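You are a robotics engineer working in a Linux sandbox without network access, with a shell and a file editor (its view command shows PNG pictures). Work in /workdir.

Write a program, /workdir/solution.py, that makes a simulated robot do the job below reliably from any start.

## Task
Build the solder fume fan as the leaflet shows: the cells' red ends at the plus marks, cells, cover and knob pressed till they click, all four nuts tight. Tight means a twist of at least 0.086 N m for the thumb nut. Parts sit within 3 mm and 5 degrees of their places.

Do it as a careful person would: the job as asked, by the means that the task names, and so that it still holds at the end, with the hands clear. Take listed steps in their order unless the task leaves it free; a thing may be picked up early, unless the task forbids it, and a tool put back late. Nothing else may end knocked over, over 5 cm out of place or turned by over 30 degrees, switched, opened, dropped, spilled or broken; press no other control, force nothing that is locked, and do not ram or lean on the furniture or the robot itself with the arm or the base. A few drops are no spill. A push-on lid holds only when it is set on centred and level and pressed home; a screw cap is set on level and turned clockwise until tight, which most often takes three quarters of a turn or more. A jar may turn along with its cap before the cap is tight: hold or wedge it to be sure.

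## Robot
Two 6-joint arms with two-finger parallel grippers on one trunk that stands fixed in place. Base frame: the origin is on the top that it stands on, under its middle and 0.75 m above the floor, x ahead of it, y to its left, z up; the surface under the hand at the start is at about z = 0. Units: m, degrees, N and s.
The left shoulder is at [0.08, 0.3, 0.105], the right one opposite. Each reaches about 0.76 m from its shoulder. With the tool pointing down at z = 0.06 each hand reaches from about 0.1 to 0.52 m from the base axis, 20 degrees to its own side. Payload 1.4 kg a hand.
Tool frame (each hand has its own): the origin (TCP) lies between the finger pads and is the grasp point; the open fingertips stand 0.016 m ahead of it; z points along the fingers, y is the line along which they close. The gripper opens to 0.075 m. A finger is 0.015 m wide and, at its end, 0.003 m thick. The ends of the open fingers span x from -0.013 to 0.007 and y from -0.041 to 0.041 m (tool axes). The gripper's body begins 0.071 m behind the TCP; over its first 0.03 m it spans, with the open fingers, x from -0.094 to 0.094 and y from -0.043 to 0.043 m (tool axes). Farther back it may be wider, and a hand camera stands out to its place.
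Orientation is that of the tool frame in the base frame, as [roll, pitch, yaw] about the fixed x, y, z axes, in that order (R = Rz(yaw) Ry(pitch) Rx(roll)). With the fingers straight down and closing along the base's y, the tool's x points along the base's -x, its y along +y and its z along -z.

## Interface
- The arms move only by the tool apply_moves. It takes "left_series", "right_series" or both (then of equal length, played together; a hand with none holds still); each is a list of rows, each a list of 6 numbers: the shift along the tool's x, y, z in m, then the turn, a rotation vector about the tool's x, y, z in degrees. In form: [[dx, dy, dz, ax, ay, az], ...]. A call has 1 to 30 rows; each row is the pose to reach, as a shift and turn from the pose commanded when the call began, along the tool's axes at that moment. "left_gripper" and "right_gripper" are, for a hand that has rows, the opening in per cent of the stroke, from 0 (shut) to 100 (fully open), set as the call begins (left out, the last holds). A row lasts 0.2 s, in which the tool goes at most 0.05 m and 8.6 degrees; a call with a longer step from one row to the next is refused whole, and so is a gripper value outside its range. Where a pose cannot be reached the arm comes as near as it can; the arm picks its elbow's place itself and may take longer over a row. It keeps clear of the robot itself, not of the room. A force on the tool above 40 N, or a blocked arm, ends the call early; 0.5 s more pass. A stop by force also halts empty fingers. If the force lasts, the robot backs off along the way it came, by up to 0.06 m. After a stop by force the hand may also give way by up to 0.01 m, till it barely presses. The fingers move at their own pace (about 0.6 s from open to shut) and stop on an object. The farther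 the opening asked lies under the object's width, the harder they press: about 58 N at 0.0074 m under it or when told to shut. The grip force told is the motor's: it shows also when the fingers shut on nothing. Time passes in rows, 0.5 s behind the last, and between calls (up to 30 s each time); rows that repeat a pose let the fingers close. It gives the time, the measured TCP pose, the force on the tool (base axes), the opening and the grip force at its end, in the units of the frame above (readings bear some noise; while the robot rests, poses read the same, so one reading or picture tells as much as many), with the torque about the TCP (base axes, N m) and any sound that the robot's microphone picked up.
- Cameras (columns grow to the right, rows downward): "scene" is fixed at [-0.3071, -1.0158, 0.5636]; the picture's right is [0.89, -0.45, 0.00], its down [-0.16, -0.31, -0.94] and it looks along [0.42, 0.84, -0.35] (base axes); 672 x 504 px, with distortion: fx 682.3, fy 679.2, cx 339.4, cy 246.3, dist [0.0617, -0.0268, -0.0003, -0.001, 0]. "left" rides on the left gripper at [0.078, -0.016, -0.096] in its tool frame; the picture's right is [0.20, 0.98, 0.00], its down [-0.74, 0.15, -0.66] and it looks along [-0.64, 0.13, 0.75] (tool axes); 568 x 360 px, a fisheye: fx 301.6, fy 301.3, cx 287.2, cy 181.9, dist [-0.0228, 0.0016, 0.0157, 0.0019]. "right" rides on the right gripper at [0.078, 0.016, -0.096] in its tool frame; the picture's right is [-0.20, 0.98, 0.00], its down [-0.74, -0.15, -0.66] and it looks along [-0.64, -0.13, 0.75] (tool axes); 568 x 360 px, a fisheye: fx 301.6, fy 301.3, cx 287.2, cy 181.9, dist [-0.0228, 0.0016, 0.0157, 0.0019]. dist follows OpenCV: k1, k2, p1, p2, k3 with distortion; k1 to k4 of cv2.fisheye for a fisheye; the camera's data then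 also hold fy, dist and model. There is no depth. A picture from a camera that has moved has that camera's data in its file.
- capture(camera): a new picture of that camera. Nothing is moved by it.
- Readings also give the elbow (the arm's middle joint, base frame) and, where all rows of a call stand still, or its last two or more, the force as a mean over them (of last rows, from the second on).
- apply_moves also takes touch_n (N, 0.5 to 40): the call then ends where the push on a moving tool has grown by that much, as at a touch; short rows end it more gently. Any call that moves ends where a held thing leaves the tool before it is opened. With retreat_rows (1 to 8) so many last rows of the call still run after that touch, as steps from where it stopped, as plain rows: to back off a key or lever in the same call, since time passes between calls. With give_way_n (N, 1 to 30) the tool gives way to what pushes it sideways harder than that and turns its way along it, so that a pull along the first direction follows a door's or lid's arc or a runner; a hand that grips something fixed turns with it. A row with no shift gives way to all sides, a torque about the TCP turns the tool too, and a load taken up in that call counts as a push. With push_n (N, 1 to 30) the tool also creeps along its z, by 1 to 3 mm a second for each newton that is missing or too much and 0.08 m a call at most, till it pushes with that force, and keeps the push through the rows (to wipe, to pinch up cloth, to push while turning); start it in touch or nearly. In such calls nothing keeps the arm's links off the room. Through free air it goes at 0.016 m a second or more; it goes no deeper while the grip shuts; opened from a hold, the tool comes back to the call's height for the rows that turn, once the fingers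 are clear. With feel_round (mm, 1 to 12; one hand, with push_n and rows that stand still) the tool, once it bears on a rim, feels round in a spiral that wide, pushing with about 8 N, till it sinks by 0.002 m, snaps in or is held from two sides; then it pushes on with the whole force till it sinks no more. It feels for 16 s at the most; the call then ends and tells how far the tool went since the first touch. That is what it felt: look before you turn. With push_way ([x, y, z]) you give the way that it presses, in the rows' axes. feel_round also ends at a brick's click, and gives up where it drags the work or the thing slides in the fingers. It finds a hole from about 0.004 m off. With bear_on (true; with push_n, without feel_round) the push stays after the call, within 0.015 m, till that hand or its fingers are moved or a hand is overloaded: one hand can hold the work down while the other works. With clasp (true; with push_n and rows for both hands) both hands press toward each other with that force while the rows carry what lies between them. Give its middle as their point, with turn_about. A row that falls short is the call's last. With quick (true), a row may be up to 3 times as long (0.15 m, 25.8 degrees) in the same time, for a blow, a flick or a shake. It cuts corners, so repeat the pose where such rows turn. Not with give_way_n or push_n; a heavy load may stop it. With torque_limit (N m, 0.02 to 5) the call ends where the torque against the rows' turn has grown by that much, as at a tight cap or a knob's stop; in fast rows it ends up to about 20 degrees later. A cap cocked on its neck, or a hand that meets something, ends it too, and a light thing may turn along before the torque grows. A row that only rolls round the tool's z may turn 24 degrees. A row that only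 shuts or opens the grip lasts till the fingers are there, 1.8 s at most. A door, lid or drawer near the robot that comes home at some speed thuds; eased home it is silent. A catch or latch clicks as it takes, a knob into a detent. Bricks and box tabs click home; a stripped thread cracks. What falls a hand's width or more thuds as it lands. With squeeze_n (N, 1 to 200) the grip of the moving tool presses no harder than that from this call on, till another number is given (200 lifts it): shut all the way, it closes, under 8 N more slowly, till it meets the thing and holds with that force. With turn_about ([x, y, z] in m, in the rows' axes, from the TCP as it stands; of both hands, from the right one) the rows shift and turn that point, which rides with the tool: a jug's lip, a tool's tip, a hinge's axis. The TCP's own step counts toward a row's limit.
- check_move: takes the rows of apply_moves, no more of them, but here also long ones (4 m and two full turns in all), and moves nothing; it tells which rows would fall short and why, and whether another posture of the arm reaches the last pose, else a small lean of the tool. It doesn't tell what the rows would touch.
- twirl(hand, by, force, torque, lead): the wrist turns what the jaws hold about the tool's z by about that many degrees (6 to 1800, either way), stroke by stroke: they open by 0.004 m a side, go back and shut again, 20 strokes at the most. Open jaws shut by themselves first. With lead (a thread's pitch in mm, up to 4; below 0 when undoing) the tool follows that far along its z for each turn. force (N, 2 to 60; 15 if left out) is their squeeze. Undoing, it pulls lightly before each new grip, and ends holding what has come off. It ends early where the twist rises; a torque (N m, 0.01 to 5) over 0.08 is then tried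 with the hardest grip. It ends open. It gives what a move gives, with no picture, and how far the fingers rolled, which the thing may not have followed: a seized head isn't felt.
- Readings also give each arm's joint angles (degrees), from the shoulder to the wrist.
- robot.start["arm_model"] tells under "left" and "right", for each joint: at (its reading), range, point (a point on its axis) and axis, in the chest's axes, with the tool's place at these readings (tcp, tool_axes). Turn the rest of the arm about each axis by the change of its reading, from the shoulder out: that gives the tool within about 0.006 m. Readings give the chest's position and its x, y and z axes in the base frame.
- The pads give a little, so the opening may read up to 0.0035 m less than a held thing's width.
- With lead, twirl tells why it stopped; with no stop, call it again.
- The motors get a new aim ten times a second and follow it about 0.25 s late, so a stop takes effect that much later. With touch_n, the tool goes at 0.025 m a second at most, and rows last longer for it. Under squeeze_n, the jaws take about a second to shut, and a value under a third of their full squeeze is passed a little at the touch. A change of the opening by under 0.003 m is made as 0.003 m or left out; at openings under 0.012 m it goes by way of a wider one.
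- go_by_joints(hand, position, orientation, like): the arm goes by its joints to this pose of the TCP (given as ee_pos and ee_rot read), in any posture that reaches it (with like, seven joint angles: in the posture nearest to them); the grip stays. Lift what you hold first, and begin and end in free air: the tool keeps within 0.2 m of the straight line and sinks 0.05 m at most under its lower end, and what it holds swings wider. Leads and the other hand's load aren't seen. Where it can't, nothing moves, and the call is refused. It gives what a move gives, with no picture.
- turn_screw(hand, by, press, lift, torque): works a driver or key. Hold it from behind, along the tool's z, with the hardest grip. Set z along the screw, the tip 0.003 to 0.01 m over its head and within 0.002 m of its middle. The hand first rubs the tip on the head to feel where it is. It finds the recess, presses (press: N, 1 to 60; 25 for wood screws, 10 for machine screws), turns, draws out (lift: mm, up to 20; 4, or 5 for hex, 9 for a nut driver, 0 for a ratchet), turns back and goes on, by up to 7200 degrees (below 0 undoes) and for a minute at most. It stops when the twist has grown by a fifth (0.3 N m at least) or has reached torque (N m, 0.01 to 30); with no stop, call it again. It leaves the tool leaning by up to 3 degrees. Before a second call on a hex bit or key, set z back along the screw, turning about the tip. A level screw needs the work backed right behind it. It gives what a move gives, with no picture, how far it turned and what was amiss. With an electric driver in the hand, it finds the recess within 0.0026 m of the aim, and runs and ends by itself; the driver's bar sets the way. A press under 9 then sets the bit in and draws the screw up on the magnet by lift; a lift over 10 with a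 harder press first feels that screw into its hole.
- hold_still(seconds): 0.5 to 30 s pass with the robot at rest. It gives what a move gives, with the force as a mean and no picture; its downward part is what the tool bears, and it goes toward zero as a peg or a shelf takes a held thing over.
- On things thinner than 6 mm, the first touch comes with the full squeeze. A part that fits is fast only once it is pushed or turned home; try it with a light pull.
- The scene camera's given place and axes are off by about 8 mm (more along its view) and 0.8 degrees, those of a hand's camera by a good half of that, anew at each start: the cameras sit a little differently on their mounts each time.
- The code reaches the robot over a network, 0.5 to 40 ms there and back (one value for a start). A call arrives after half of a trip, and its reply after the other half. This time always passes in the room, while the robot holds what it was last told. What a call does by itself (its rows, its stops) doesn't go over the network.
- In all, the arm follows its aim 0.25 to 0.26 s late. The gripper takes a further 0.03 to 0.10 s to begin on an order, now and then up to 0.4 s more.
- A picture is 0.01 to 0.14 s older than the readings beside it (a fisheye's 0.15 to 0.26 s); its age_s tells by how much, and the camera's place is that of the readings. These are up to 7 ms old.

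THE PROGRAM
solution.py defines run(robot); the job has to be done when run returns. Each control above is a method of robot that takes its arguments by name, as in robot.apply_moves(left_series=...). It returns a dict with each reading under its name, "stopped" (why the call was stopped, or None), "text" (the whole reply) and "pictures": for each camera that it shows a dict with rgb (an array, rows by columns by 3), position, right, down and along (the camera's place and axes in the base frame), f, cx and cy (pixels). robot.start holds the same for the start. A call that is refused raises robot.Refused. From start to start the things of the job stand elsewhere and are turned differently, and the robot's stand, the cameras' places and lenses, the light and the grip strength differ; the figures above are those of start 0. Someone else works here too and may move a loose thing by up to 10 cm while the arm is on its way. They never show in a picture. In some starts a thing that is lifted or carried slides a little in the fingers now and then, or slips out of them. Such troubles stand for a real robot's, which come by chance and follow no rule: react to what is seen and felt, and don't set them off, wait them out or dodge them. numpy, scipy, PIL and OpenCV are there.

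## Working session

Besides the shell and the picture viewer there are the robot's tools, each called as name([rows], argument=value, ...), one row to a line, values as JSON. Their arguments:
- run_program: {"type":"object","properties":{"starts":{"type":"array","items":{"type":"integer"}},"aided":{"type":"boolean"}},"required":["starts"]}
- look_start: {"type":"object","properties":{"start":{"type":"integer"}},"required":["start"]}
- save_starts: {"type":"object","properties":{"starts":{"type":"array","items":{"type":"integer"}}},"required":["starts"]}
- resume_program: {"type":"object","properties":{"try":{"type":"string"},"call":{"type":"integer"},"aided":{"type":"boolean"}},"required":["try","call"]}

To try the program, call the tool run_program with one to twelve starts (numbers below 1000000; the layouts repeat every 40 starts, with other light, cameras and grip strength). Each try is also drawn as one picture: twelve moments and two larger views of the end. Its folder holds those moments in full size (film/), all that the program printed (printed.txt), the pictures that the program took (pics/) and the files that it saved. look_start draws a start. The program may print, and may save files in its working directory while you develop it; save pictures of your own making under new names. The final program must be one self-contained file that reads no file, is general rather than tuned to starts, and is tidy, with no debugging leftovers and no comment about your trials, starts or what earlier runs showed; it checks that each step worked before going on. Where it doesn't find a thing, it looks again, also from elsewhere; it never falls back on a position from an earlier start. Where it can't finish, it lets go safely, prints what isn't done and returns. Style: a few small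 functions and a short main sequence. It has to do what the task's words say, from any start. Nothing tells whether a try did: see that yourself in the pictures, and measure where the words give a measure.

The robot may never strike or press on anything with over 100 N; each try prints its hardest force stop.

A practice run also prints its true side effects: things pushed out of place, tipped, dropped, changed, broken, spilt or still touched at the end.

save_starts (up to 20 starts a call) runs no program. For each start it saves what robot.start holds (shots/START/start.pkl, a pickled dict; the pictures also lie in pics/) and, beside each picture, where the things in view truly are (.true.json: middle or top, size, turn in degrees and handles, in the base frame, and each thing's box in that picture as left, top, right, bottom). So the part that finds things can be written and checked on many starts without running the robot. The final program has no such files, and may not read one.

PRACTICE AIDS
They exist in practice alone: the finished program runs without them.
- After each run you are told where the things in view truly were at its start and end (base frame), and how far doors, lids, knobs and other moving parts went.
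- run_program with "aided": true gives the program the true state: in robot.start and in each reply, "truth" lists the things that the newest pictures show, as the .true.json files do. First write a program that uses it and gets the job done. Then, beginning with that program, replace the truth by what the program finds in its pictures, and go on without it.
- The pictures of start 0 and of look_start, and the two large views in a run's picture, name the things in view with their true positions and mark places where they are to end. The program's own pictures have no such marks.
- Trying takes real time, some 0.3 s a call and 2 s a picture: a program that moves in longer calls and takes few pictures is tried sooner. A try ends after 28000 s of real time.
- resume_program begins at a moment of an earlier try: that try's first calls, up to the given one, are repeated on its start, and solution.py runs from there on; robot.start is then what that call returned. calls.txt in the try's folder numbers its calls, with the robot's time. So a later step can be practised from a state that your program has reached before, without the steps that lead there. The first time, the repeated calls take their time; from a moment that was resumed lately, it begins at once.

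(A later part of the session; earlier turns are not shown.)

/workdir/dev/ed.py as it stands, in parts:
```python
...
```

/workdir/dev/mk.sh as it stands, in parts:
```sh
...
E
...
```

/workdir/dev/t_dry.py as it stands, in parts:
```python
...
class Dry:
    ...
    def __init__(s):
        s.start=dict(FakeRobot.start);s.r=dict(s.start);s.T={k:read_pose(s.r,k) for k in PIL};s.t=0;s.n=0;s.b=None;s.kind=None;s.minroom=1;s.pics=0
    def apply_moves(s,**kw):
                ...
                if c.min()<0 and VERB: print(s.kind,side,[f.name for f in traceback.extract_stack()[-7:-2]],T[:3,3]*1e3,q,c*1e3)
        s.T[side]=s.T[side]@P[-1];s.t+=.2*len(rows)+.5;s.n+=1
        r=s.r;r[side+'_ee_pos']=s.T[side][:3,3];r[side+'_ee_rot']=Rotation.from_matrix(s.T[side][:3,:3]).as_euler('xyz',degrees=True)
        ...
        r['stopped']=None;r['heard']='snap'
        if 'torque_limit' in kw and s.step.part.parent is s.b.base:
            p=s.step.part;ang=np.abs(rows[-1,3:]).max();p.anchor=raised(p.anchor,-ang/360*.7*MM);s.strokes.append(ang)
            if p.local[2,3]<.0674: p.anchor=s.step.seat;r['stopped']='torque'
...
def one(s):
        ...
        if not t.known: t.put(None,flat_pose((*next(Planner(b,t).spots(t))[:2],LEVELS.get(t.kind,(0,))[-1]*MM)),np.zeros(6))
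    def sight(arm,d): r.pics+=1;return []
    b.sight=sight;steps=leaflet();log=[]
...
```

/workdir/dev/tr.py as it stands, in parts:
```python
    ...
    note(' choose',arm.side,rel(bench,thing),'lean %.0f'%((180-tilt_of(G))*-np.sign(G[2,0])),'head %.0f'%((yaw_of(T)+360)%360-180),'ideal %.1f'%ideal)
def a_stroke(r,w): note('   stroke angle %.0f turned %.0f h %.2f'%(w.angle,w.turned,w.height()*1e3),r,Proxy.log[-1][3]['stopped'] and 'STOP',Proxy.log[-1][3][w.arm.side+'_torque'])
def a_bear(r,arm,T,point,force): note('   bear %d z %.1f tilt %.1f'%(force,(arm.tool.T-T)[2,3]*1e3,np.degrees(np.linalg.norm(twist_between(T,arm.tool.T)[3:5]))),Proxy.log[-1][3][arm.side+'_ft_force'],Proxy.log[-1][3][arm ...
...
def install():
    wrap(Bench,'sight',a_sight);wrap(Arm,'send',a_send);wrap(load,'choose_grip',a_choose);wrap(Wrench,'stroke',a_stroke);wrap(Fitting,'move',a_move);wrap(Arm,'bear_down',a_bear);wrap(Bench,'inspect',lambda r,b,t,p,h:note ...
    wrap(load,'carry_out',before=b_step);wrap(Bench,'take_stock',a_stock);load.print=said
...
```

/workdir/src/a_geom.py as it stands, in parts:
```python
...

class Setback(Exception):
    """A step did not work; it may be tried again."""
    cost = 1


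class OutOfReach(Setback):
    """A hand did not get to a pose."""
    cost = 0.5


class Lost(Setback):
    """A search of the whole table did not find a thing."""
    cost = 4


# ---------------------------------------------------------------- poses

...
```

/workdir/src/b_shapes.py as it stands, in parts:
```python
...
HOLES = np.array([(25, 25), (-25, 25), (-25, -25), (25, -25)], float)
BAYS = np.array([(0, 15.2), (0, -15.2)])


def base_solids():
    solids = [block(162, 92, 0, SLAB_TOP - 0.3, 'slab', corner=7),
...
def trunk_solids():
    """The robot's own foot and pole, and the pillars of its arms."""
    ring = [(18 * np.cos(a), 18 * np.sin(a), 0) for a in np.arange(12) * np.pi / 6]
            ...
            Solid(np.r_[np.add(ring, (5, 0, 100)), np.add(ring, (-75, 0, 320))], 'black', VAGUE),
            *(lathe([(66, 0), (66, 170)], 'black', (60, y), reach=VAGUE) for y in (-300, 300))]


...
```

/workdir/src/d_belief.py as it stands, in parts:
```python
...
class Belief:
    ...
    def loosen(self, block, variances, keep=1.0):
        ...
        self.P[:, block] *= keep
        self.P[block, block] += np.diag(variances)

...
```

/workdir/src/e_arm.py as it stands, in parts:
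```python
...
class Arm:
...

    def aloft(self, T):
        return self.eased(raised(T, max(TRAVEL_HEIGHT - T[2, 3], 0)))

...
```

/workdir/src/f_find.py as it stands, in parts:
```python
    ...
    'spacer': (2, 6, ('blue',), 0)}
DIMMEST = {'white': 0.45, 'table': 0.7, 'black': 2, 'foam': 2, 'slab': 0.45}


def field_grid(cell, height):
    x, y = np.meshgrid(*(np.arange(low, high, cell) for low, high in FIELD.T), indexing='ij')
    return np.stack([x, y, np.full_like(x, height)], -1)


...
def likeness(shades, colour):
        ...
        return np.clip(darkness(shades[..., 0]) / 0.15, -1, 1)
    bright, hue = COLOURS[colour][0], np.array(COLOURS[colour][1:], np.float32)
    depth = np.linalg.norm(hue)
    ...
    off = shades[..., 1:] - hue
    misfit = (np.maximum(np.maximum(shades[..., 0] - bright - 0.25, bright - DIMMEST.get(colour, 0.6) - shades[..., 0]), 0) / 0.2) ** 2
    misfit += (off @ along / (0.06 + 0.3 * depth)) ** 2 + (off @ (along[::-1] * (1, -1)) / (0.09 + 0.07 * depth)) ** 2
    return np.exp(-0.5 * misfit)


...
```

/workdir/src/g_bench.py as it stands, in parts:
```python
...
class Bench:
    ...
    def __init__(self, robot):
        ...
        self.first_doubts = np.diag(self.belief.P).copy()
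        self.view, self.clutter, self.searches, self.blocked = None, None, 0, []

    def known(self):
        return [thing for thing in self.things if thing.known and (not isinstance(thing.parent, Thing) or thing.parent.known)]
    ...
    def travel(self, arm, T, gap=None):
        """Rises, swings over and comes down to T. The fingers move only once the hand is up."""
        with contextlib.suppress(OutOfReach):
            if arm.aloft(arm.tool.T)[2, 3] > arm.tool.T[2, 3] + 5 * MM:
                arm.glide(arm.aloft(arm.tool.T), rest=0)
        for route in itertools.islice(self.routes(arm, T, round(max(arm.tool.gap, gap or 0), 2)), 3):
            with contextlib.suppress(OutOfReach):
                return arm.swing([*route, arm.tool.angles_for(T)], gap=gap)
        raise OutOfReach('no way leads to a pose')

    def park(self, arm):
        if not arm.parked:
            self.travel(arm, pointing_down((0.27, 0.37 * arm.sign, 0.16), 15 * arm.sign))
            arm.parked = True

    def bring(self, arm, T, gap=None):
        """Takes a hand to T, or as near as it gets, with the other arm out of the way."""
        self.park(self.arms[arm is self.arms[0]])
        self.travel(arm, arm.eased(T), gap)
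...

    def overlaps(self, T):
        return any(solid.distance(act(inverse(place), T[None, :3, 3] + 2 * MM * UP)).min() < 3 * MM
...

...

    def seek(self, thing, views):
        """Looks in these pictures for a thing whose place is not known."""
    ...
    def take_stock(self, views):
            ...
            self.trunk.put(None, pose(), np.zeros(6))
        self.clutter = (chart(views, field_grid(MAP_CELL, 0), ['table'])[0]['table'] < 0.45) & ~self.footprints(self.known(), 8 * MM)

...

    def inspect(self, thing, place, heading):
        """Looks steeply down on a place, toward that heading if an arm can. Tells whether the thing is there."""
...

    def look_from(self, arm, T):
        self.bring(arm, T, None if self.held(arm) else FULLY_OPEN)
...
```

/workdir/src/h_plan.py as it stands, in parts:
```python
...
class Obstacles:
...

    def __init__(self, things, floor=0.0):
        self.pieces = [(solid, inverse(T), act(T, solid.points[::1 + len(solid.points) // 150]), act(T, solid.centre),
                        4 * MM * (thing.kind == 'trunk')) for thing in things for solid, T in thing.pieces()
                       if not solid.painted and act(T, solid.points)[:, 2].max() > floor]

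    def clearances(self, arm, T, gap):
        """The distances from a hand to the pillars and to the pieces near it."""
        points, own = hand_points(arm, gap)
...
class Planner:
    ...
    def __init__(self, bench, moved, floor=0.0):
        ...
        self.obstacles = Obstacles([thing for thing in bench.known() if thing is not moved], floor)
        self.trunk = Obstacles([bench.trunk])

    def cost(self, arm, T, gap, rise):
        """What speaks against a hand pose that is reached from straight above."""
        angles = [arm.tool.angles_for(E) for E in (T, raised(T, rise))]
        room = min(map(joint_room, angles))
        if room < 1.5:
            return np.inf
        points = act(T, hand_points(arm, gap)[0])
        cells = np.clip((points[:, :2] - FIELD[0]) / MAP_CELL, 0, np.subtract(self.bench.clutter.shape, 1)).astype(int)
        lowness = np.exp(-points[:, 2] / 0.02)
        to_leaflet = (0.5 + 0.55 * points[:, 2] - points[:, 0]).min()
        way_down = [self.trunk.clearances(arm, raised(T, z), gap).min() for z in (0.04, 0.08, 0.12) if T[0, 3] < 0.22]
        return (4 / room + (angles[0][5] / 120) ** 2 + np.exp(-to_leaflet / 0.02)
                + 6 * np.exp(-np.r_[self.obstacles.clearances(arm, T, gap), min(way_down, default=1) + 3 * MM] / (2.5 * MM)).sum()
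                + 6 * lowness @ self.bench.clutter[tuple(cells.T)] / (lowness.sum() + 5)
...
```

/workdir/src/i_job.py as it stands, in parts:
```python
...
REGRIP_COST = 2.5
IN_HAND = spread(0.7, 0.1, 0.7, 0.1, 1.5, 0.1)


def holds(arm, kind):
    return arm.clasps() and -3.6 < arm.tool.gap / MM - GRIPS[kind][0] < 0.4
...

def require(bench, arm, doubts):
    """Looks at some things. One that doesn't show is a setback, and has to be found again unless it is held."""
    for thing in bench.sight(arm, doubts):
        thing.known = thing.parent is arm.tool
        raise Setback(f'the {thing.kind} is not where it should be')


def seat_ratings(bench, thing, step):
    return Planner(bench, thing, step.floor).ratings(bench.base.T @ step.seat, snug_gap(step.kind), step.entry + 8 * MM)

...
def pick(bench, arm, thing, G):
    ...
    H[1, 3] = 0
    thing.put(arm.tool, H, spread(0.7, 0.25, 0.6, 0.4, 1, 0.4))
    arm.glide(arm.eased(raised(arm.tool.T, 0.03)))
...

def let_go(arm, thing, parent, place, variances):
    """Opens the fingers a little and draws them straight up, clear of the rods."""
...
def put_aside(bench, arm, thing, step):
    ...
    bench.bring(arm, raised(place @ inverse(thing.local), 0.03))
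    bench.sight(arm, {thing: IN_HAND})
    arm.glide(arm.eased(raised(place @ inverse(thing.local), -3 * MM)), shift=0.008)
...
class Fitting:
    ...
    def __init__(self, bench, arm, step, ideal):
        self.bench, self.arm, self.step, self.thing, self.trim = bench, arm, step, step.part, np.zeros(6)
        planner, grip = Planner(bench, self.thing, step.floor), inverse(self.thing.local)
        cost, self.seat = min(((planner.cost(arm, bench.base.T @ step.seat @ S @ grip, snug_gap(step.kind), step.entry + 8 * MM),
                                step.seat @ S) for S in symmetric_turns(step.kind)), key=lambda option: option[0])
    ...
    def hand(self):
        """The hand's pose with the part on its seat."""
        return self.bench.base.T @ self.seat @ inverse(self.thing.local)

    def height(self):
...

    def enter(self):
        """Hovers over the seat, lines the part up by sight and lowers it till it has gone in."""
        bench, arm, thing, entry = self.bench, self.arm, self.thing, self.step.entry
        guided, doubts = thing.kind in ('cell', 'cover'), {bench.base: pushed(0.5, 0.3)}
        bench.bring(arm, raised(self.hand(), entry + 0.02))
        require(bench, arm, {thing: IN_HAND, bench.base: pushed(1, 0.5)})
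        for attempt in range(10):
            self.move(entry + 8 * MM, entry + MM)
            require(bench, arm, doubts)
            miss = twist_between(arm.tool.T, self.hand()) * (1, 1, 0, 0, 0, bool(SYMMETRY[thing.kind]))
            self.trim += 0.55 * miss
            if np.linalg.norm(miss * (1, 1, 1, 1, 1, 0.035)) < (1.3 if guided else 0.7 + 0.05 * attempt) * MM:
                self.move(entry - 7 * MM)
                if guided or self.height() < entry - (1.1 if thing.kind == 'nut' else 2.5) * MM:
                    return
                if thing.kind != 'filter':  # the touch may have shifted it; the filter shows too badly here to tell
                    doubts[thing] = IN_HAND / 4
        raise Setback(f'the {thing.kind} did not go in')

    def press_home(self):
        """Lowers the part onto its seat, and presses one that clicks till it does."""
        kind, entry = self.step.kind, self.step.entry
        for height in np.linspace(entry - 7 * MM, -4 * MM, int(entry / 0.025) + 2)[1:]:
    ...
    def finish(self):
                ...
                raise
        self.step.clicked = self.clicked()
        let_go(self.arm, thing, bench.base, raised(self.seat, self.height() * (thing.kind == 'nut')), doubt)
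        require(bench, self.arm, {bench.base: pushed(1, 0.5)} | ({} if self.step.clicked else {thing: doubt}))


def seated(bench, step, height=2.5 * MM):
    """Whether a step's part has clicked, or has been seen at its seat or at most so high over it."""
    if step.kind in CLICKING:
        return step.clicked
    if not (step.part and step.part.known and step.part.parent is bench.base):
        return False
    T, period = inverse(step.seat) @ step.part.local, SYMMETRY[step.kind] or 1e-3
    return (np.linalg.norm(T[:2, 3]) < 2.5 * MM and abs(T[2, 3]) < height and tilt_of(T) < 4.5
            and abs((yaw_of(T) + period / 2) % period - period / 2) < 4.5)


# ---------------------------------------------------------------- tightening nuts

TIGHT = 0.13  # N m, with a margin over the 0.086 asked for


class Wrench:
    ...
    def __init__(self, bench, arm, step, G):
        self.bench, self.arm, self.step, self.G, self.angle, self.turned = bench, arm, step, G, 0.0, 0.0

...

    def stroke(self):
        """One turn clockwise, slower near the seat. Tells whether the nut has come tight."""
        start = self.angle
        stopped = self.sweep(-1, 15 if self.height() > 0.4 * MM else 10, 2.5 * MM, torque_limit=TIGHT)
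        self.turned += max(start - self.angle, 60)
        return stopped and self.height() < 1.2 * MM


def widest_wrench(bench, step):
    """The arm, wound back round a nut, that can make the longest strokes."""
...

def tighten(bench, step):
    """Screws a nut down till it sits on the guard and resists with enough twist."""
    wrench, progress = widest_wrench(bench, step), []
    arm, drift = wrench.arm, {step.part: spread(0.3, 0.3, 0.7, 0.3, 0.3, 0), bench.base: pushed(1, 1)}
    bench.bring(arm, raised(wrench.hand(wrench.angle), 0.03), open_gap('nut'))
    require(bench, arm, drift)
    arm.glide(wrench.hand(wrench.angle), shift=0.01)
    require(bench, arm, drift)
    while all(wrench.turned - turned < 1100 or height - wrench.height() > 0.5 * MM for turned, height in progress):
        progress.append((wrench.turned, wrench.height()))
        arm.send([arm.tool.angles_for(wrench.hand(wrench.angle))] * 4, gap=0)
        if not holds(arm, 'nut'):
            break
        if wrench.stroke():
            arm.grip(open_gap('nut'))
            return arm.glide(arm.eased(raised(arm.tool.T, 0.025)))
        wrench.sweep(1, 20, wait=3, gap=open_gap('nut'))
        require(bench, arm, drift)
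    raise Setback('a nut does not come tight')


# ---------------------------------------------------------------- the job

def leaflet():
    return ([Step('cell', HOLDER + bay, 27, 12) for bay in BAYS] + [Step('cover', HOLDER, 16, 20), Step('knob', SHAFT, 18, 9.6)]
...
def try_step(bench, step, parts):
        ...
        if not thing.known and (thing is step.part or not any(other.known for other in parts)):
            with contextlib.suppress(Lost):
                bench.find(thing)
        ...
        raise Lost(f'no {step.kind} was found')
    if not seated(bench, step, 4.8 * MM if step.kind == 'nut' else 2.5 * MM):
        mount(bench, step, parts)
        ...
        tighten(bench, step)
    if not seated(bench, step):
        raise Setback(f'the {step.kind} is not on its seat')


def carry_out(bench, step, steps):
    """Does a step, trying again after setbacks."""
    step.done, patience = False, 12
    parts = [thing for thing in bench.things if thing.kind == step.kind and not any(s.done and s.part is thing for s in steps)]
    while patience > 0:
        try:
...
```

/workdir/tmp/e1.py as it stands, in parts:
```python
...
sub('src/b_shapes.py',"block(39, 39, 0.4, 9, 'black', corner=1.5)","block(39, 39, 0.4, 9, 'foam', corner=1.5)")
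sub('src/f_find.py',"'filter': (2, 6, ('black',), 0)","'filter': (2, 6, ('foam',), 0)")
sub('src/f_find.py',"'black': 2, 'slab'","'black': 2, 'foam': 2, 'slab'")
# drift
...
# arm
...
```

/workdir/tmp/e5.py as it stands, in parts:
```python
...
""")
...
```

```bash
cd /workdir/dev; cp -r ../src ../tmp/src_before_ctx; python - <<'E'
from ed import *
# shapes: plates, foot boxes
sub('src/b_shapes.py','''    """The robot's own foot and pole, and the pillars of its arms."""''','''    """The robot's own foot and pole, and the pillars of its arms on their plates."""''')
sub('src/b_shapes.py','''            *(lathe([(66, 0), (66, 170)], 'black', (60, y), reach=VAGUE) for y in (-300, 300))]
''','''            *(lathe([(66, 0), (66, 170)], 'black', at, reach=VAGUE) for at in PILLARS),
            *(block(70, 200, 0, 2, 'black', at, reach=VAGUE) for at in PILLARS)]
''')
sub('src/b_shapes.py','''BAYS = np.array([(0, 15.2), (0, -15.2)])
''','''BAYS = np.array([(0, 15.2), (0, -15.2)])
PILLARS = np.array([(60, 300), (60, -300)])
KEEP_OUT = [block(72, 200, 0, 54, 'black', at) for at in PILLARS]  # over each plate; a hand cannot go in there
''')
# belief: full covariances
sub('src/d_belief.py','''        self.P[block, block] += np.diag(variances)''','''        self.P[block, block] += variances if variances.ndim == 2 else np.diag(variances)''')
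# arm: resync
sub('src/e_arm.py','''    def aloft(self, T):''','''    def settle(self):
        """In free air: takes a lasting distance between hand and aim, as a stop leaves it, out of the aim."""
        if rows_apart(arm_chain(self.aim)[-1], arm_chain(self.tool.q)[-1], 0.015) > 0.17:
            self.aim = self.tool.q

    def aloft(self, T):''')
sub('src/f_find.py',"DIMMEST = {'white': 0.45, 'table': 0.7, 'black': 2, 'foam': 2, 'slab': 0.45}","DIMMEST = {'white': 0.45, 'table': 0.7, 'black': 2, 'foam': 2, 'slab': 0.45}  # how much darker a shadow may make them")
sub('src/f_find.py',"DIMMEST.get(colour, 0.6)","DIMMEST.get(colour, 1.0)")
# bench
sub('src/g_bench.py','''                return arm.swing([*route, arm.tool.angles_for(T)], gap=gap)
''','''                arm.swing([*route, arm.tool.angles_for(T)], gap=gap)
                return arm.settle()
''')
sub('src/g_bench.py','''        self.view, self.clutter, self.searches, self.blocked = None, None, 0, []
''','''        self.view, self.clutter, self.searches, self.blocked = None, None, 0, []
        self.far = FIELD[1, 0]  # the leaflets lean back from somewhere beyond this x
''')
cut('src/g_bench.py','    def overlaps(self, T):','    def seek(','''    def vacant(self, T):
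        """Whether a part can lie at this place: short of the leaflets, not behind a pillar and not inside another thing."""
        x, y = (T - self.trunk.T)[:2, 3]
        return T[0, 3] < self.far + 0.04 and (x > 0.095 or abs(y) < 0.2) and all(
            solid.distance(act(inverse(place), T[None, :3, 3] + 2 * MM * UP)).min() > 3 * MM
            for thing in self.known() for solid, place in thing.pieces())

    def leads(self, thing, views):
        """The free places in these pictures that look most like a thing. The base is told by its cover once that is on."""
        if thing is self.base:
            mark = next((other for other in self.things if other.kind == 'cover' and other.parent is thing), thing)
            offset = inverse(mark.T) @ thing.T
            return [T @ flat_pose((0, 0, 0), yaw) @ offset for _, T in candidates(mark.kind, views, 3, -offset[2, 3] / MM) for yaw in (0, 180)
                    if T[0, 3] < self.far]
        found = [c for level in LEVELS.get(thing.kind, (0,)) for c in candidates(thing.kind, views, KIT[thing.kind] + 4, level)]
        return [T for score, T in sorted(found, key=lambda c: -c[0]) if score > 0.25 and self.vacant(T)]

''')
sub('src/g_bench.py','''        self.clutter = (chart(''','''        self.far = max(act(T, solid.points)[:, 0].max() for thing in self.known() for solid, T in thing.pieces())
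        self.clutter = (chart(''')
cut('src/g_bench.py','    def inspect(self','    def look_from','''    def inspect(self, thing, parent, anchor, heading):
        """Looks steeply down on a place, toward that heading if an arm can. Tells whether the thing is there or near by."""
        planner, place = Planner(self, thing), (parent.T @ anchor if parent else anchor)[:2, 3]
        stations = [(arm, pointing_down((*place, 0.125), heading + swivel, lean), abs(swivel) / 120 + lean / 15)
                    for arm in self.arms for swivel in range(-180, 180, 30) for lean in (0, 15, 30)]
        arm, T, _ = min(stations, key=lambda s: planner.cost(s[0], s[1], FULLY_OPEN, 0) + s[2])
        self.look_from(arm, T)
        guesses = [(parent, anchor)] + [(None, T) for T in self.leads(thing, [self.view]) if np.linalg.norm(T[:2, 3] - place) < 0.11]
        return any(self.adopt(thing, T, [self.view], parent, 3 + 3 * (thing is self.base), 0.6) for parent, T in guesses)

''')
cut('src/g_bench.py','        with contextlib.suppress(OutOfReach):\n            if last.any()',None,'''        with contextlib.suppress(OutOfReach):
            if last.any() and self.inspect(thing, thing.parent, thing.local, 70 * self.searches):
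                return
        for arm, station in stations:
            with contextlib.suppress(OutOfReach):
                self.look_from(arm, station)
                eye = self.view.T[:3, 3]
                for T in self.leads(thing, [self.view])[:2]:
                    if all(np.linalg.norm(T[:3, 3] - other) > 0.025 for other in checked):
                        checked.append(T[:3, 3])
                        if self.inspect(thing, None, T, np.degrees(np.arctan2(*(T[:3, 3] - eye)[1::-1]))):
                            return
        raise Lost(f'the {thing.kind} was not found')


''')
# planner
cut('src/h_plan.py','    def __init__(self, things, floor=0.0):','    def clearances','''    def __init__(self, things, floor=0.0):
        pieces = [(solid, thing.T, 4 * MM * (thing.kind == 'trunk')) for thing in things
                  for solid in SOLIDS[thing.kind] + KEEP_OUT * (thing.kind == 'trunk')]
        self.pieces = [(solid, inverse(T), act(T, solid.points[::1 + len(solid.points) // 150]), act(T, solid.centre), margin)
                       for solid, T, margin in pieces if not solid.painted and act(T, solid.points)[:, 2].max() > floor]

''')
sub('src/h_plan.py','''        self.trunk = Obstacles([bench.trunk])

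''','''        self.trunk = Obstacles([bench.trunk])
        self.screens = [piece for thing in bench.known() if thing.parent is bench.base and thing is not moved for piece in thing.pieces()[:1]]

    def hidden(self, arm, T):
        """The share of the space between the fingertips that the fitted parts hide from the hand's camera."""
        eye, marks = (T @ arm.tool.camera.local)[:3, 3], act(T, np.array([(0, -6, 9), (0, 6, 9), (-6, 0, 9), (6, 0, 9)]) * MM)
        far = np.linalg.norm(marks - eye, axis=1)
        return (cast(self.screens, eye, (marks - eye) / far[:, None])[0] < far).mean()

''')
sub('src/h_plan.py',"to_leaflet = (0.5 + 0.55","to_leaflet = (self.bench.far + 0.55")
sub('src/h_plan.py',"return (4 / room + (angles[0][5] / 120) ** 2 + np.exp(-to_leaflet / 0.02)\n","return (4 / room + (angles[0][5] / 120) ** 2 + np.exp((angles[0][2] - 143) / 4) + np.exp(-to_leaflet / 0.02) + 3 * self.hidden(arm, T)\n")
# job
sub('src/i_job.py','''IN_HAND = spread(0.7, 0.1, 0.7, 0.1, 1.5, 0.1)


''','''

def sliding(arm):
    """The covariance for a held part, which may slide down between the pads or turn there."""
    down = np.r_[arm.tool.T[2, :3] * 1.5 * MM, 0, 0, 0]
    return np.diag(spread(0.25, 0.1, 0.25, 0.1, 1.5, 0.1)) + np.outer(down, down)


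''')
cut('src/i_job.py','def require(','def seat_ratings','''def require(bench, arm, doubts):
    """Looks at some things. One that doesn't show, and isn't felt in the hand, has to be found again."""
    for thing in bench.sight(arm, doubts):
        if thing.parent is not arm.tool or not holds(arm, thing.kind):
            thing.known = thing.parent is arm.tool
            raise Setback(f'the {thing.kind} is not where it should be')


''')
cut('src/i_job.py','    thing.put(arm.tool, H, spread(','def let_go','''    thing.put(arm.tool, H, spread(0.5, 0.25, 0.4, 0.4, 1, 0.4))
    require(bench, arm, {thing: spread(0.7, 0.1, 0.1, 0.1, 1.5, 0.1)})
    arm.glide(arm.eased(raised(arm.tool.T, 0.03)))
    if not holds(arm, thing.kind):
        raise Setback(f'the {thing.kind} has slipped')


''')
sub('src/i_job.py',"bench.sight(arm, {thing: IN_HAND})","bench.sight(arm, {thing: sliding(arm)})")
sub('src/i_job.py','''step.part, np.zeros(6)
        planner''','''step.part, np.zeros(6)
        self.dither = pose()
        planner''')
sub('src/i_job.py',"        return self.bench.base.T @ self.seat @ inverse(self.thing.local)\n","        return self.bench.base.T @ self.seat @ self.dither @ inverse(self.thing.local)\n")
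cut('src/i_job.py','    def enter(self):','    def press_home','''    def enter(self):
        """Hovers over the seat, lines the part up by sight and lowers it till it has gone in, trying ever farther around."""
        bench, arm, thing, entry = self.bench, self.arm, self.thing, self.step.entry
        guided, doubts, touches = thing.kind in ('cell', 'cover'), {bench.base: pushed(0.5, 0.3)}, 0
        bench.bring(arm, raised(self.hand(), entry + 0.02))
        require(bench, arm, {thing: sliding(arm), bench.base: pushed(1, 0.5)})
        for attempt in range(16):
            self.move(entry + 8 * MM, entry + MM)
            require(bench, arm, doubts)
            miss = twist_between(arm.tool.T, self.hand()) * (1, 1, 0, 0, 0, bool(SYMMETRY[thing.kind]))
            self.trim += 0.55 * miss
            if np.linalg.norm(miss * (1, 1, 1, 1, 1, 0.035)) < (1.3 if guided else 0.7 + 0.05 * attempt) * MM:
                self.move(entry - 7 * MM)
                if guided or self.height() < entry - (1.1 if thing.kind == 'nut' else 2.5) * MM:
                    return
                if thing.kind != 'filter':  # the touch may have shifted it; the filter shows too badly here to tell
                    doubts[thing] = sliding(arm) / 4
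                touches += 1
                self.dither = pose(turn(2, 137.5 * touches)[:, 0] * 0.45 * np.sqrt(touches) * MM)
        raise Setback(f'the {thing.kind} did not go in')

''')
cut('src/i_job.py','        self.step.clicked = self.clicked()','# ---------------------------------------------------------------- tightening','''        self.step.clicked = self.clicked()
        if thing.kind == 'nut':
            return let_go(self.arm, thing, bench.base, raised(self.seat, FREE_THREAD), np.zeros(6))
        let_go(self.arm, thing, bench.base, self.seat, doubt)
        require(bench, self.arm, {bench.base: pushed(1, 0.5)} | ({} if self.step.clicked else {thing: doubt}))


def seated(bench, step):
    """Whether a step's part has clicked, or is on its seat. The dark gap round the filter makes it look higher than it is."""
    if step.kind in CLICKING:
        return step.clicked
    if not (step.part and step.part.known and step.part.parent is bench.base):
        return False
    T, period = inverse(step.seat) @ step.part.local, SYMMETRY[step.kind] or 1e-3
    return (np.linalg.norm(T[:2, 3]) < 2.8 * MM and abs(T[2, 3]) < (6 if step.kind in ('filter', 'nut') else 2.5) * MM
            and tilt_of(T) < 4.5 and abs((yaw_of(T) + period / 2) % period - period / 2) < 4.5)


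''')
sub('src/i_job.py',"TIGHT = 0.13  # N m, with a margin over the 0.086 asked for\n","TIGHT = 0.14  # N m, with a margin over the 0.086 asked for\nPITCH, FREE_THREAD = 0.7 * MM, 4 * MM\n")
sub('src/i_job.py',"self.bench, self.arm, self.step, self.G, self.angle, self.turned = bench, arm, step, G, 0.0, 0.0","self.bench, self.arm, self.step, self.G, self.angle = bench, arm, step, G, 0.0")
cut('src/i_job.py','    def stroke(self):','def widest_wrench','''    def stroke(self):
        """One turn clockwise, slower near the seat. Gives the angle turned, and whether the nut's twist ended it."""
        start = self.angle
        stopped = self.sweep(-1, 15 if self.height() > 0.8 * MM else 10, 2.5 * MM, torque_limit=TIGHT)
        return start - self.angle, stopped


''')
cut('src/i_job.py','def tighten(','# ---------------------------------------------------------------- the job','''def tighten(bench, step):
    """Screws a nut down till it resists with enough twist right at the start of a stroke."""
    wrench, nut, turned = widest_wrench(bench, step), step.part, 0
    arm, drift = wrench.arm, {bench.base: pushed(1, 1)}
    bench.bring(arm, raised(wrench.hand(wrench.angle), 0.03), open_gap('nut'))
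    require(bench, arm, drift)
    arm.glide(wrench.hand(wrench.angle), shift=0.01)
    while turned < 1.7 * 360 * FREE_THREAD / PITCH:
        require(bench, arm, drift)
        arm.send([arm.tool.angles_for(wrench.hand(wrench.angle))] * 4, gap=0)
        if not holds(arm, 'nut'):
            nut.known = False
            raise Setback('a nut is not on its rod')
        angle, stopped = wrench.stroke()
        turned += max(angle, 60)
        nut.put(bench.base, raised(step.seat, max(wrench.height() - PITCH * angle / 360, 0) * (not stopped)), np.zeros(6))
        if stopped and angle < 50:
            arm.grip(open_gap('nut'))
            return arm.glide(arm.eased(raised(arm.tool.T, 0.025)))
        wrench.sweep(1, 20, wait=3, gap=open_gap('nut'))
    raise Lost('a nut does not come tight')


''')
cut('src/i_job.py',"    if not seated(bench, step, 4.8 * MM if",'def carry_out','''    if not seated(bench, step):
        mount(bench, step, parts)
    if not seated(bench, step):
        raise Setback(f'the {step.kind} is not on its seat')
    if step.kind == 'nut':
        tighten(bench, step)


''')
# tracing
sub('dev/tr.py',"'   stroke angle %.0f turned %.0f h %.2f'%(w.angle,w.turned,w.height()*1e3),r,","'   stroke angle %.0f by %.0f h %.2f'%(w.angle,r[0],w.height()*1e3),")
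sub('dev/tr.py',"lambda r,b,t,p,h:note('  inspect',(p*1e3).round(),r)","lambda r,b,t,p,a,h:note('  inspect',(a[:3,3]*1e3).round(),r)")
E
grep -n "IN_HAND\|overlaps" ../src/*.py; sed -n '/def clearances/,/^class Planner/p' ../src/h_plan.py | head -20
```

```text
    def clearances(self, arm, T, gap):
        """The distances from a hand to the pillars and to the pieces near it."""
        points, own = hand_points(arm, gap)
        points, back = act(T, points), inverse(T)

        def from_hand(places):
            return np.min([solid.distance(act(back, places) - place[:3, 3]) for solid, place in own], 0)

        away = from_hand(np.array([piece[3] for piece in self.pieces]))
        return np.array([min(solid.distance(act(into, points)).min(), from_hand(theirs).min()) - margin
                         for (solid, into, theirs, _, margin), far in zip(self.pieces, away) if far < solid.radius + 0.015]
                        + [pillar_room(arm, T, gap) + 2 * MM])


class Planner:
```

```bash
cd /workdir/dev; python - <<'E'
from ed import *
cut('src/a_geom.py','class Setback(Exception):','# ---------------------------------------------------------------- poses','''class Setback(Exception):
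    """A step did not work; it may be tried again, at a cost in patience."""
    cost = 1


class OutOfReach(Setback):
    """A hand did not get to a pose."""
    cost = 0.5


class Fruitless(Setback):
    """A long effort, like a search of the whole table, came to nothing."""
    cost = 4


''')
sub('src/g_bench.py','raise Lost(','raise Fruitless(')
sub('src/i_job.py','Lost(','Fruitless(',2);sub('src/i_job.py','suppress(Lost)','suppress(Fruitless)')
cut('src/i_job.py','def seated(','# ---------------------------------------------------------------- tightening','''def seated(bench, step):
    """Whether a step's part has clicked, is on its thread, or has been seen on its seat."""
    if step.kind in CLICKING:
        return step.clicked
    if not (step.part and step.part.known and step.part.parent is bench.base):
        return False
    T, period = inverse(step.seat) @ step.part.local, SYMMETRY[step.kind] or 1e-3
    height = 6 if step.kind == 'filter' else 2.5  # the dark gap round the filter makes it look nearer than it is
    return step.kind == 'nut' or (np.linalg.norm(T[:2, 3]) < 2.8 * MM and abs(T[2, 3]) < height * MM and tilt_of(T) < 4.5
                                  and abs((yaw_of(T) + period / 2) % period - period / 2) < 4.5)


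''')
sub('dev/t_dry.py',"        s.T[side]=s.T[side]@P[-1];s.t","""        stop=False
        if 'torque_limit' in kw and s.step.part.parent is s.b.base:
            s.strokes.append(np.abs(rows[-1,3:]).max());stop=s.step.part in s.tight or sum(s.strokes)>2300
            if stop: s.tight.add(s.step.part);P=P[:1]
        s.T[side]=s.T[side]@P[-1];s.t""")
cut('dev/t_dry.py',"        if 'torque_limit' in kw and s.step.part.parent is s.b.base:\n            p=","        return r","        if stop: r['stopped']='torque'\n")
sub('dev/t_dry.py',"s.minroom=1;","s.minroom=1;s.tight=set();")
sub('dev/t_dry.py',"    def sight(arm,d)","    b.far=max(act(T,so.points)[:,0].max() for t in b.known() for so,T in t.pieces())\n    def sight(arm,d)")
E
time python t_dry.py 10 2 15 23 31 37 16 21 27 13
```

```text
10 t1022 n419 p165 cpu52 room0 knR0 0/3 spL0 0/5 fiL-1 4/1 [234] [239] [244] nuL0 5/0 [239] Setback: the filter needs another grip.@mount,__init__
 2 t1048 n426 p165 cpu37 room4 spR0 0/5 fiR-2 3/1 [234] [234] [239] [239] Setback: the filter needs another grip.@mount,__init__
15 t1019 n409 p160 cpu35 room-8 spR0 1/5 spR-2 21/1 faL2 0/1 [244] [239] [244] [244] 
23 t1002 n409 p160 cpu40 room0 spL0 0/5 [239] [239] [239] nuL-2 4/0 [240] 
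31 t1039 n417 p160 cpu39 room7 spR0 0/5 spR-2 2/1 [239] [239] [234] nuL-2 1/0 [239] 
37 t1016 n420 p165 cpu41 room-2 spR0 1/5 frL2 1/1 [239] [239] [234] nuL-2 27/0 [235] Setback: the cell needs another grip.@mount,__init__
16 t1047 n424 p165 cpu41 room10 spR0 0/5 [239] [239] [234] [239] Setback: the cell needs another grip.@mount,__init__
21 t1015 n410 p160 cpu31 room10 spR0 1/5 spL2 1/1 [234] [234] [239] [239] 
27 t1005 n407 p160 cpu49 room4 knL0 0/3 spL0 0/5 [239] [239] [244] [239] 
13 t1022 n413 p160 cpu40 room10 spR0 0/5 [239] [234] [239] [239] 
real	3m44.047s
user	6m50.935s
sys	0m0.324s
```

```bash
cd /workdir/dev; ls ../runs/*/survey.pkl | wc -l; cat > t_stock2.py <<'E'
from sv import *
def one(run):
    st=pickle.load(open('/workdir/runs/%s/start.pkl'%run,'rb'));R=type('R',(),dict(start=st));b=Bench(R);views,tr=survey_of(run,b);t0=time.process_time()
    tr=truth_of(int(run.split('start')[1]),[t for t in tr])
    try: b.take_stock(views)
    except Setback as e: return f'{run} {e}'
    tb=[t for t in tr if kind_of(t)=='base'][0];W=true_pose(tb)@inverse(b.base.T);un=[];err=[]
    for t in b.things[2:]:
        if not t.known: un.append('MISSING '+t.kind);continue
        d=[np.linalg.norm((W@t.T-true_pose(x))[:3,3]) for x in tr if kind_of(x)==t.kind]
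        if d and min(d)<.03: err.append((round(min(d)*1e3,1),t.kind))
        elif t.kind!='knob': un.append(f'?{t.kind}{t.T[:2,3]}')
    return '%s %.0fs far %.3f %s %s'%(run,time.process_time()-t0,b.far,max(err),un)
import multiprocessing as mp
cv2.setNumThreads(1)
with mp.Pool(2) as p:
    for r in p.imap(one,sys.argv[1:]): print(r,flush=True)
E
time python t_stock2.py $(ls ../runs | grep "^029\|^027")
```

```text
9
027_start0 36s far 0.515 (np.float64(3.1), 'cell') []
027_start15 35s far 0.506 (np.float64(2.8), 'spacer') []
027_start18 35s far 0.493 (np.float64(2.0), 'cell') []
027_start2 35s far 0.506 (np.float64(2.3), 'nut') []
027_start24 36s far 0.507 (np.float64(1.9), 'filter') []
027_start3 37s far 0.506 (np.float64(2.2), 'nut') ['MISSING spacer']
027_start37 35s far 0.524 (np.float64(1.7), 'nut') []
027_start5 34s far 0.507 (np.float64(2.7), 'spacer') []
029_start1 36s far 0.515 (np.float64(2.3), 'nut') []
029_start10 35s far 0.449 (np.float64(2.1), 'cell') []
029_start11 36s far 0.504 (np.float64(6.7), 'cell') ['MISSING filter']
029_start4 34s far 0.497 (np.float64(1.6), 'cell') []
029_start6 34s far 0.509 (np.float64(3.5), 'nut') []
029_start7 34s far 0.518 (np.float64(2.3), 'nut') []
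029_start8 35s far 0.502 (np.float64(2.4), 'nut') []
029_start9 36s far 0.500 (np.float64(1.6), 'spacer') []
real	5m11.432s
user	9m15.047s
sys	0m11.929s
```

```bash
cd /workdir/dev; python - <<'E'
from sv import *
for run,kind,pos in (('029_start11','filter',(.104,.165)),('027_start3','spacer',None)):
    st=pickle.load(open('/workdir/runs/%s/start.pkl'%run,'rb'));R=type('R',(),dict(start=st));b=Bench(R);views,tr=survey_of(run,b);b.take_stock(views)
    t=[x for x in b.things if not x.known][0];tr=truth_of(int(run.split('start')[1]),tr)
    print([x['centre'] for x in tr if kind_of(x)==kind],[x.T[:2,3] for x in b.known() if x.kind==kind])
    print([(round(float(s),2),(T[:2,3]*1e3).round(),b.vacant(T)) for s,T in candidates(kind,views,12,0)])
    for s,T in candidates(kind,views,12,0):
        if b.vacant(T) and s>.2:
            t.put(None,T,lying(2.5,5));w=np.array([v.shades_at(t.T[None,None,:3,3])[1].item() for v in views]);out=[]
            for k in np.argsort(-w)[:3]:
                b.observe(views[k],[t],least=.1);out.append((k,round(w[k],2),np.round(views[k].scores[t],2)))
            print(T[:2,3],out)
E
```

```text
[[0.104, 0.165, 0.005]] []
[(0.5, array([442.,  14.]), False), (0.44, array([  52., -226.]), np.False_), (0.41, array([-44., 292.]), np.False_), (0.41, array([ -10., -304.]), np.False_), (0.4, array([ -32., -310.]), np.False_), (0.39, array([-14., 292.]), np.False_), (0.37, array([450., -10.]), False), (0.36, array([482., 260.]), True), (0.35, array([  80., -254.]), np.False_), (0.35, array([ 82., 376.]), np.False_), (0.35, array([  76., -230.]), np.False_), (0.35, array([116., 432.]), True)]
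[0.48 0.26] [(np.int64(7), np.float64(0.32), array([ 0.33, 45.04])), (np.int64(1), np.float64(0.31), array([ 0.32, 34.62])), (np.int64(0), np.float64(0.26), array([ 0.38, 40.6 ]))]
[0.12 0.43] [(np.int64(3), np.float64(0.15), array([ 0.22, 36.03])), (np.int64(0), np.float64(0.0), array([0., 0.])), (np.int64(1), np.float64(0.0), array([0., 0.]))]
[[0.374, -0.25, 0.005], [0.454, -0.167, 0.005], [0.15, 0.024, 0.005], [0.378, -0.09, 0.005]] [array([ 0.38, -0.1 ]), array([0.15, 0.02]), array([ 0.46, -0.17])]
[(0.76, array([152.,  22.]), False), (0.76, array([380., -96.]), False), (0.72, array([ 456., -172.]), False), (0.32, array([416., 298.]), True), (0.26, array([436., 294.]), True), (0.25, array([428., 310.]), True), (0.21, array([ 376., -254.]), True), (0.19, array([440., 306.]), True), (0.16, array([416., 310.]), True), (0.12, array([440., 318.]), True), (0.1, array([434., 282.]), True), (0.09, array([414., 286.]), True)]
[0.42 0.3 ] [(np.int64(7), np.float64(0.56), array([ 0.35, 27.17])), (np.int64(0), np.float64(0.52), array([ 0.22, 25.92])), (np.int64(1), np.float64(0.45), array([ 0.13, 25.64]))]
[0.44 0.29] [(np.int64(7), np.float64(0.49), array([ 0.26, 26.65])), (np.int64(0), np.float64(0.44), array([0., 0.])), (np.int64(1), np.float64(0.4), array([ 0.16, 24.26]))]
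[0.43 0.31] [(np.int64(7), np.float64(0.55), array([ 0.24, 27.57])), (np.int64(0), np.float64(0.46), array([ 0.19, 25.61])), (np.int64(1), np.float64(0.39), array([ 0.21, 24.71]))]
[ 0.38 -0.25] [(np.int64(9), np.float64(0.72), array([ 0.53, 29.52])), (np.int64(8), np.float64(0.61), array([0., 0.])), (np.int64(15), np.float64(0.46), array([0., 0.]))]
```

```bash
cd /workdir/dev; cat > t_col2.py <<'E'
from sv import *
def one(run):
    n,b,steps=pickle.load(open('/workdir/runs/%s/ck_0.pkl'%run,'rb'));views,truth=survey_of(run,b);truth=truth_of(int(run.split('start')[1]),truth)
    tb=[t for t in truth if kind_of(t)=='base'][0];W=b.base.T@inverse(true_pose(tb))
    for v in views: b.observe(v,b.known(),widest=4)
    T=W@true_pose([t for t in truth if kind_of(t)=='filter'][0]);g=act(T,np.stack(np.meshgrid(np.arange(-14,15,2),np.arange(-14,15,2),9),-1)[:,:,0]*MM)
    o=[(v.shades_at(g)) for v in views];o=sorted([(w.mean(),np.median(s,(0,1))) for s,w in o],key=lambda x:-x[0])[:4]
    c=candidates('filter',views,30,0);k=int(np.argmin([np.linalg.norm((x-T)[:2,3]) for _,x in c]))
    return '%s rank %d score %.2f '%(run,k,c[k][0])+' '.join('%.1f:%s'%x for x in o)
import multiprocessing as mp
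cv2.setNumThreads(1)
with mp.Pool(2) as p:
    for r in p.imap(one,sys.argv[1:]): print(r,flush=True)
E
time python t_col2.py $(ls ../runs | grep "^029")
```

```text
029_start1 rank 0 score 0.69 0.9:[-1.1   0.02 -0.03] 0.4:[-1.45  0.02 -0.02] 0.4:[-0.87 -0.   -0.05] 0.2:[-1.08  0.   -0.06]
029_start10 rank 0 score 0.68 0.5:[-1.03  0.   -0.05] 0.4:[-1.05  0.   -0.04] 0.1:[-0.88 -0.01 -0.07] 0.1:[-0.99 -0.02 -0.05]
029_start11 rank 17 score 0.30 1.2:[-2.31  0.09  0.1 ] 0.7:[-0.85  0.   -0.06] 0.7:[-0.97 -0.01 -0.06] 0.3:[-0.93 -0.01 -0.08]
029_start4 rank 0 score 0.65 0.5:[-1.04  0.03 -0.04] 0.3:[-1.1   0.01 -0.04] 0.1:[-0.97  0.01 -0.04] 0.1:[-0.91  0.02 -0.06]
029_start6 rank 0 score 0.67 1.1:[-1.01  0.01 -0.03] 0.7:[-1.46  0.   -0.05] 0.4:[-1.    0.01 -0.03] 0.3:[-0.9  -0.   -0.05]
029_start7 rank 0 score 0.66 0.8:[-0.91  0.   -0.05] 0.8:[-0.98  0.03 -0.02] 0.7:[-1.08  0.02 -0.02] 0.2:[0. 0. 0.]
029_start8 rank 0 score 0.73 0.4:[-1.1   0.01 -0.03] 0.2:[-1.05  0.01 -0.04] 0.1:[-1.13  0.   -0.04] 0.1:[-1.16  0.01 -0.04]
029_start9 rank 0 score 0.62 0.6:[-1.45  0.04  0.03] 0.3:[-1.02  0.   -0.04] 0.2:[-0.97 -0.02 -0.09] 0.1:[-0.95 -0.   -0.05]
real	0m14.589s
user	0m22.867s
sys	0m0.886s
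```

```bash
cd /workdir/dev; python - <<'E'
from ed import *
cut('src/f_find.py','DIMMEST = {','\n\n\ndef field_grid','''SHADING = {  # how much darker and brighter than its usual value a colour may show
    'white': (0.45, 0.25), 'table': (0.7, 0.25), 'black': (2, 0.25), 'foam': (2, 0.55), 'slab': (0.45, 0.25)}''')
cut('src/f_find.py','    bright, hue = COLOURS','    depth =','''    brighter, hue = shades[..., 0] - COLOURS[colour][0], np.array(COLOURS[colour][1:], np.float32)
    down, up = SHADING.get(colour, (1, 0.25))
''')
cut('src/f_find.py','    misfit = (np.maximum(np','    misfit +=','''    misfit = ((brighter - np.clip(brighter, -down, up)) / 0.2) ** 2
''')
sub('src/g_bench.py','''candidates(thing.kind, views, KIT[thing.kind] + 4, level)]
        return [T for score, T in sorted(found, key=lambda c: -c[0]) if score > 0.25 and self.vacant(T)]''','''candidates(thing.kind, views, 24, level)]
        return [T for score, T in sorted(found, key=lambda c: -c[0]) if score > 0.2 and self.vacant(T)][:6]''')
E
python t_col2.py 029_start11 029_start1; python t_stock2.py 029_start11 027_start3 029_start10 029_start9; ./mk.sh
```

```text
029_start11 rank 11 score 0.39 1.2:[-2.31  0.09  0.1 ] 0.7:[-0.85  0.   -0.06] 0.7:[-0.97 -0.01 -0.06] 0.3:[-0.93 -0.01 -0.08]
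029_start1 rank 0 score 0.67 0.9:[-1.1   0.02 -0.03] 0.4:[-1.45  0.02 -0.02] 0.4:[-0.87 -0.   -0.05] 0.2:[-1.08  0.   -0.06]
029_start11 38s far 0.504 (np.float64(6.7), 'cell') []
027_start3 40s far 0.506 (np.float64(2.2), 'nut') ['MISSING spacer']
029_start10 38s far 0.449 (np.float64(2.1), 'cell') []
029_start9 39s far 0.500 (np.float64(1.6), 'spacer') []
/workdir/tmp/snap_26165507
```

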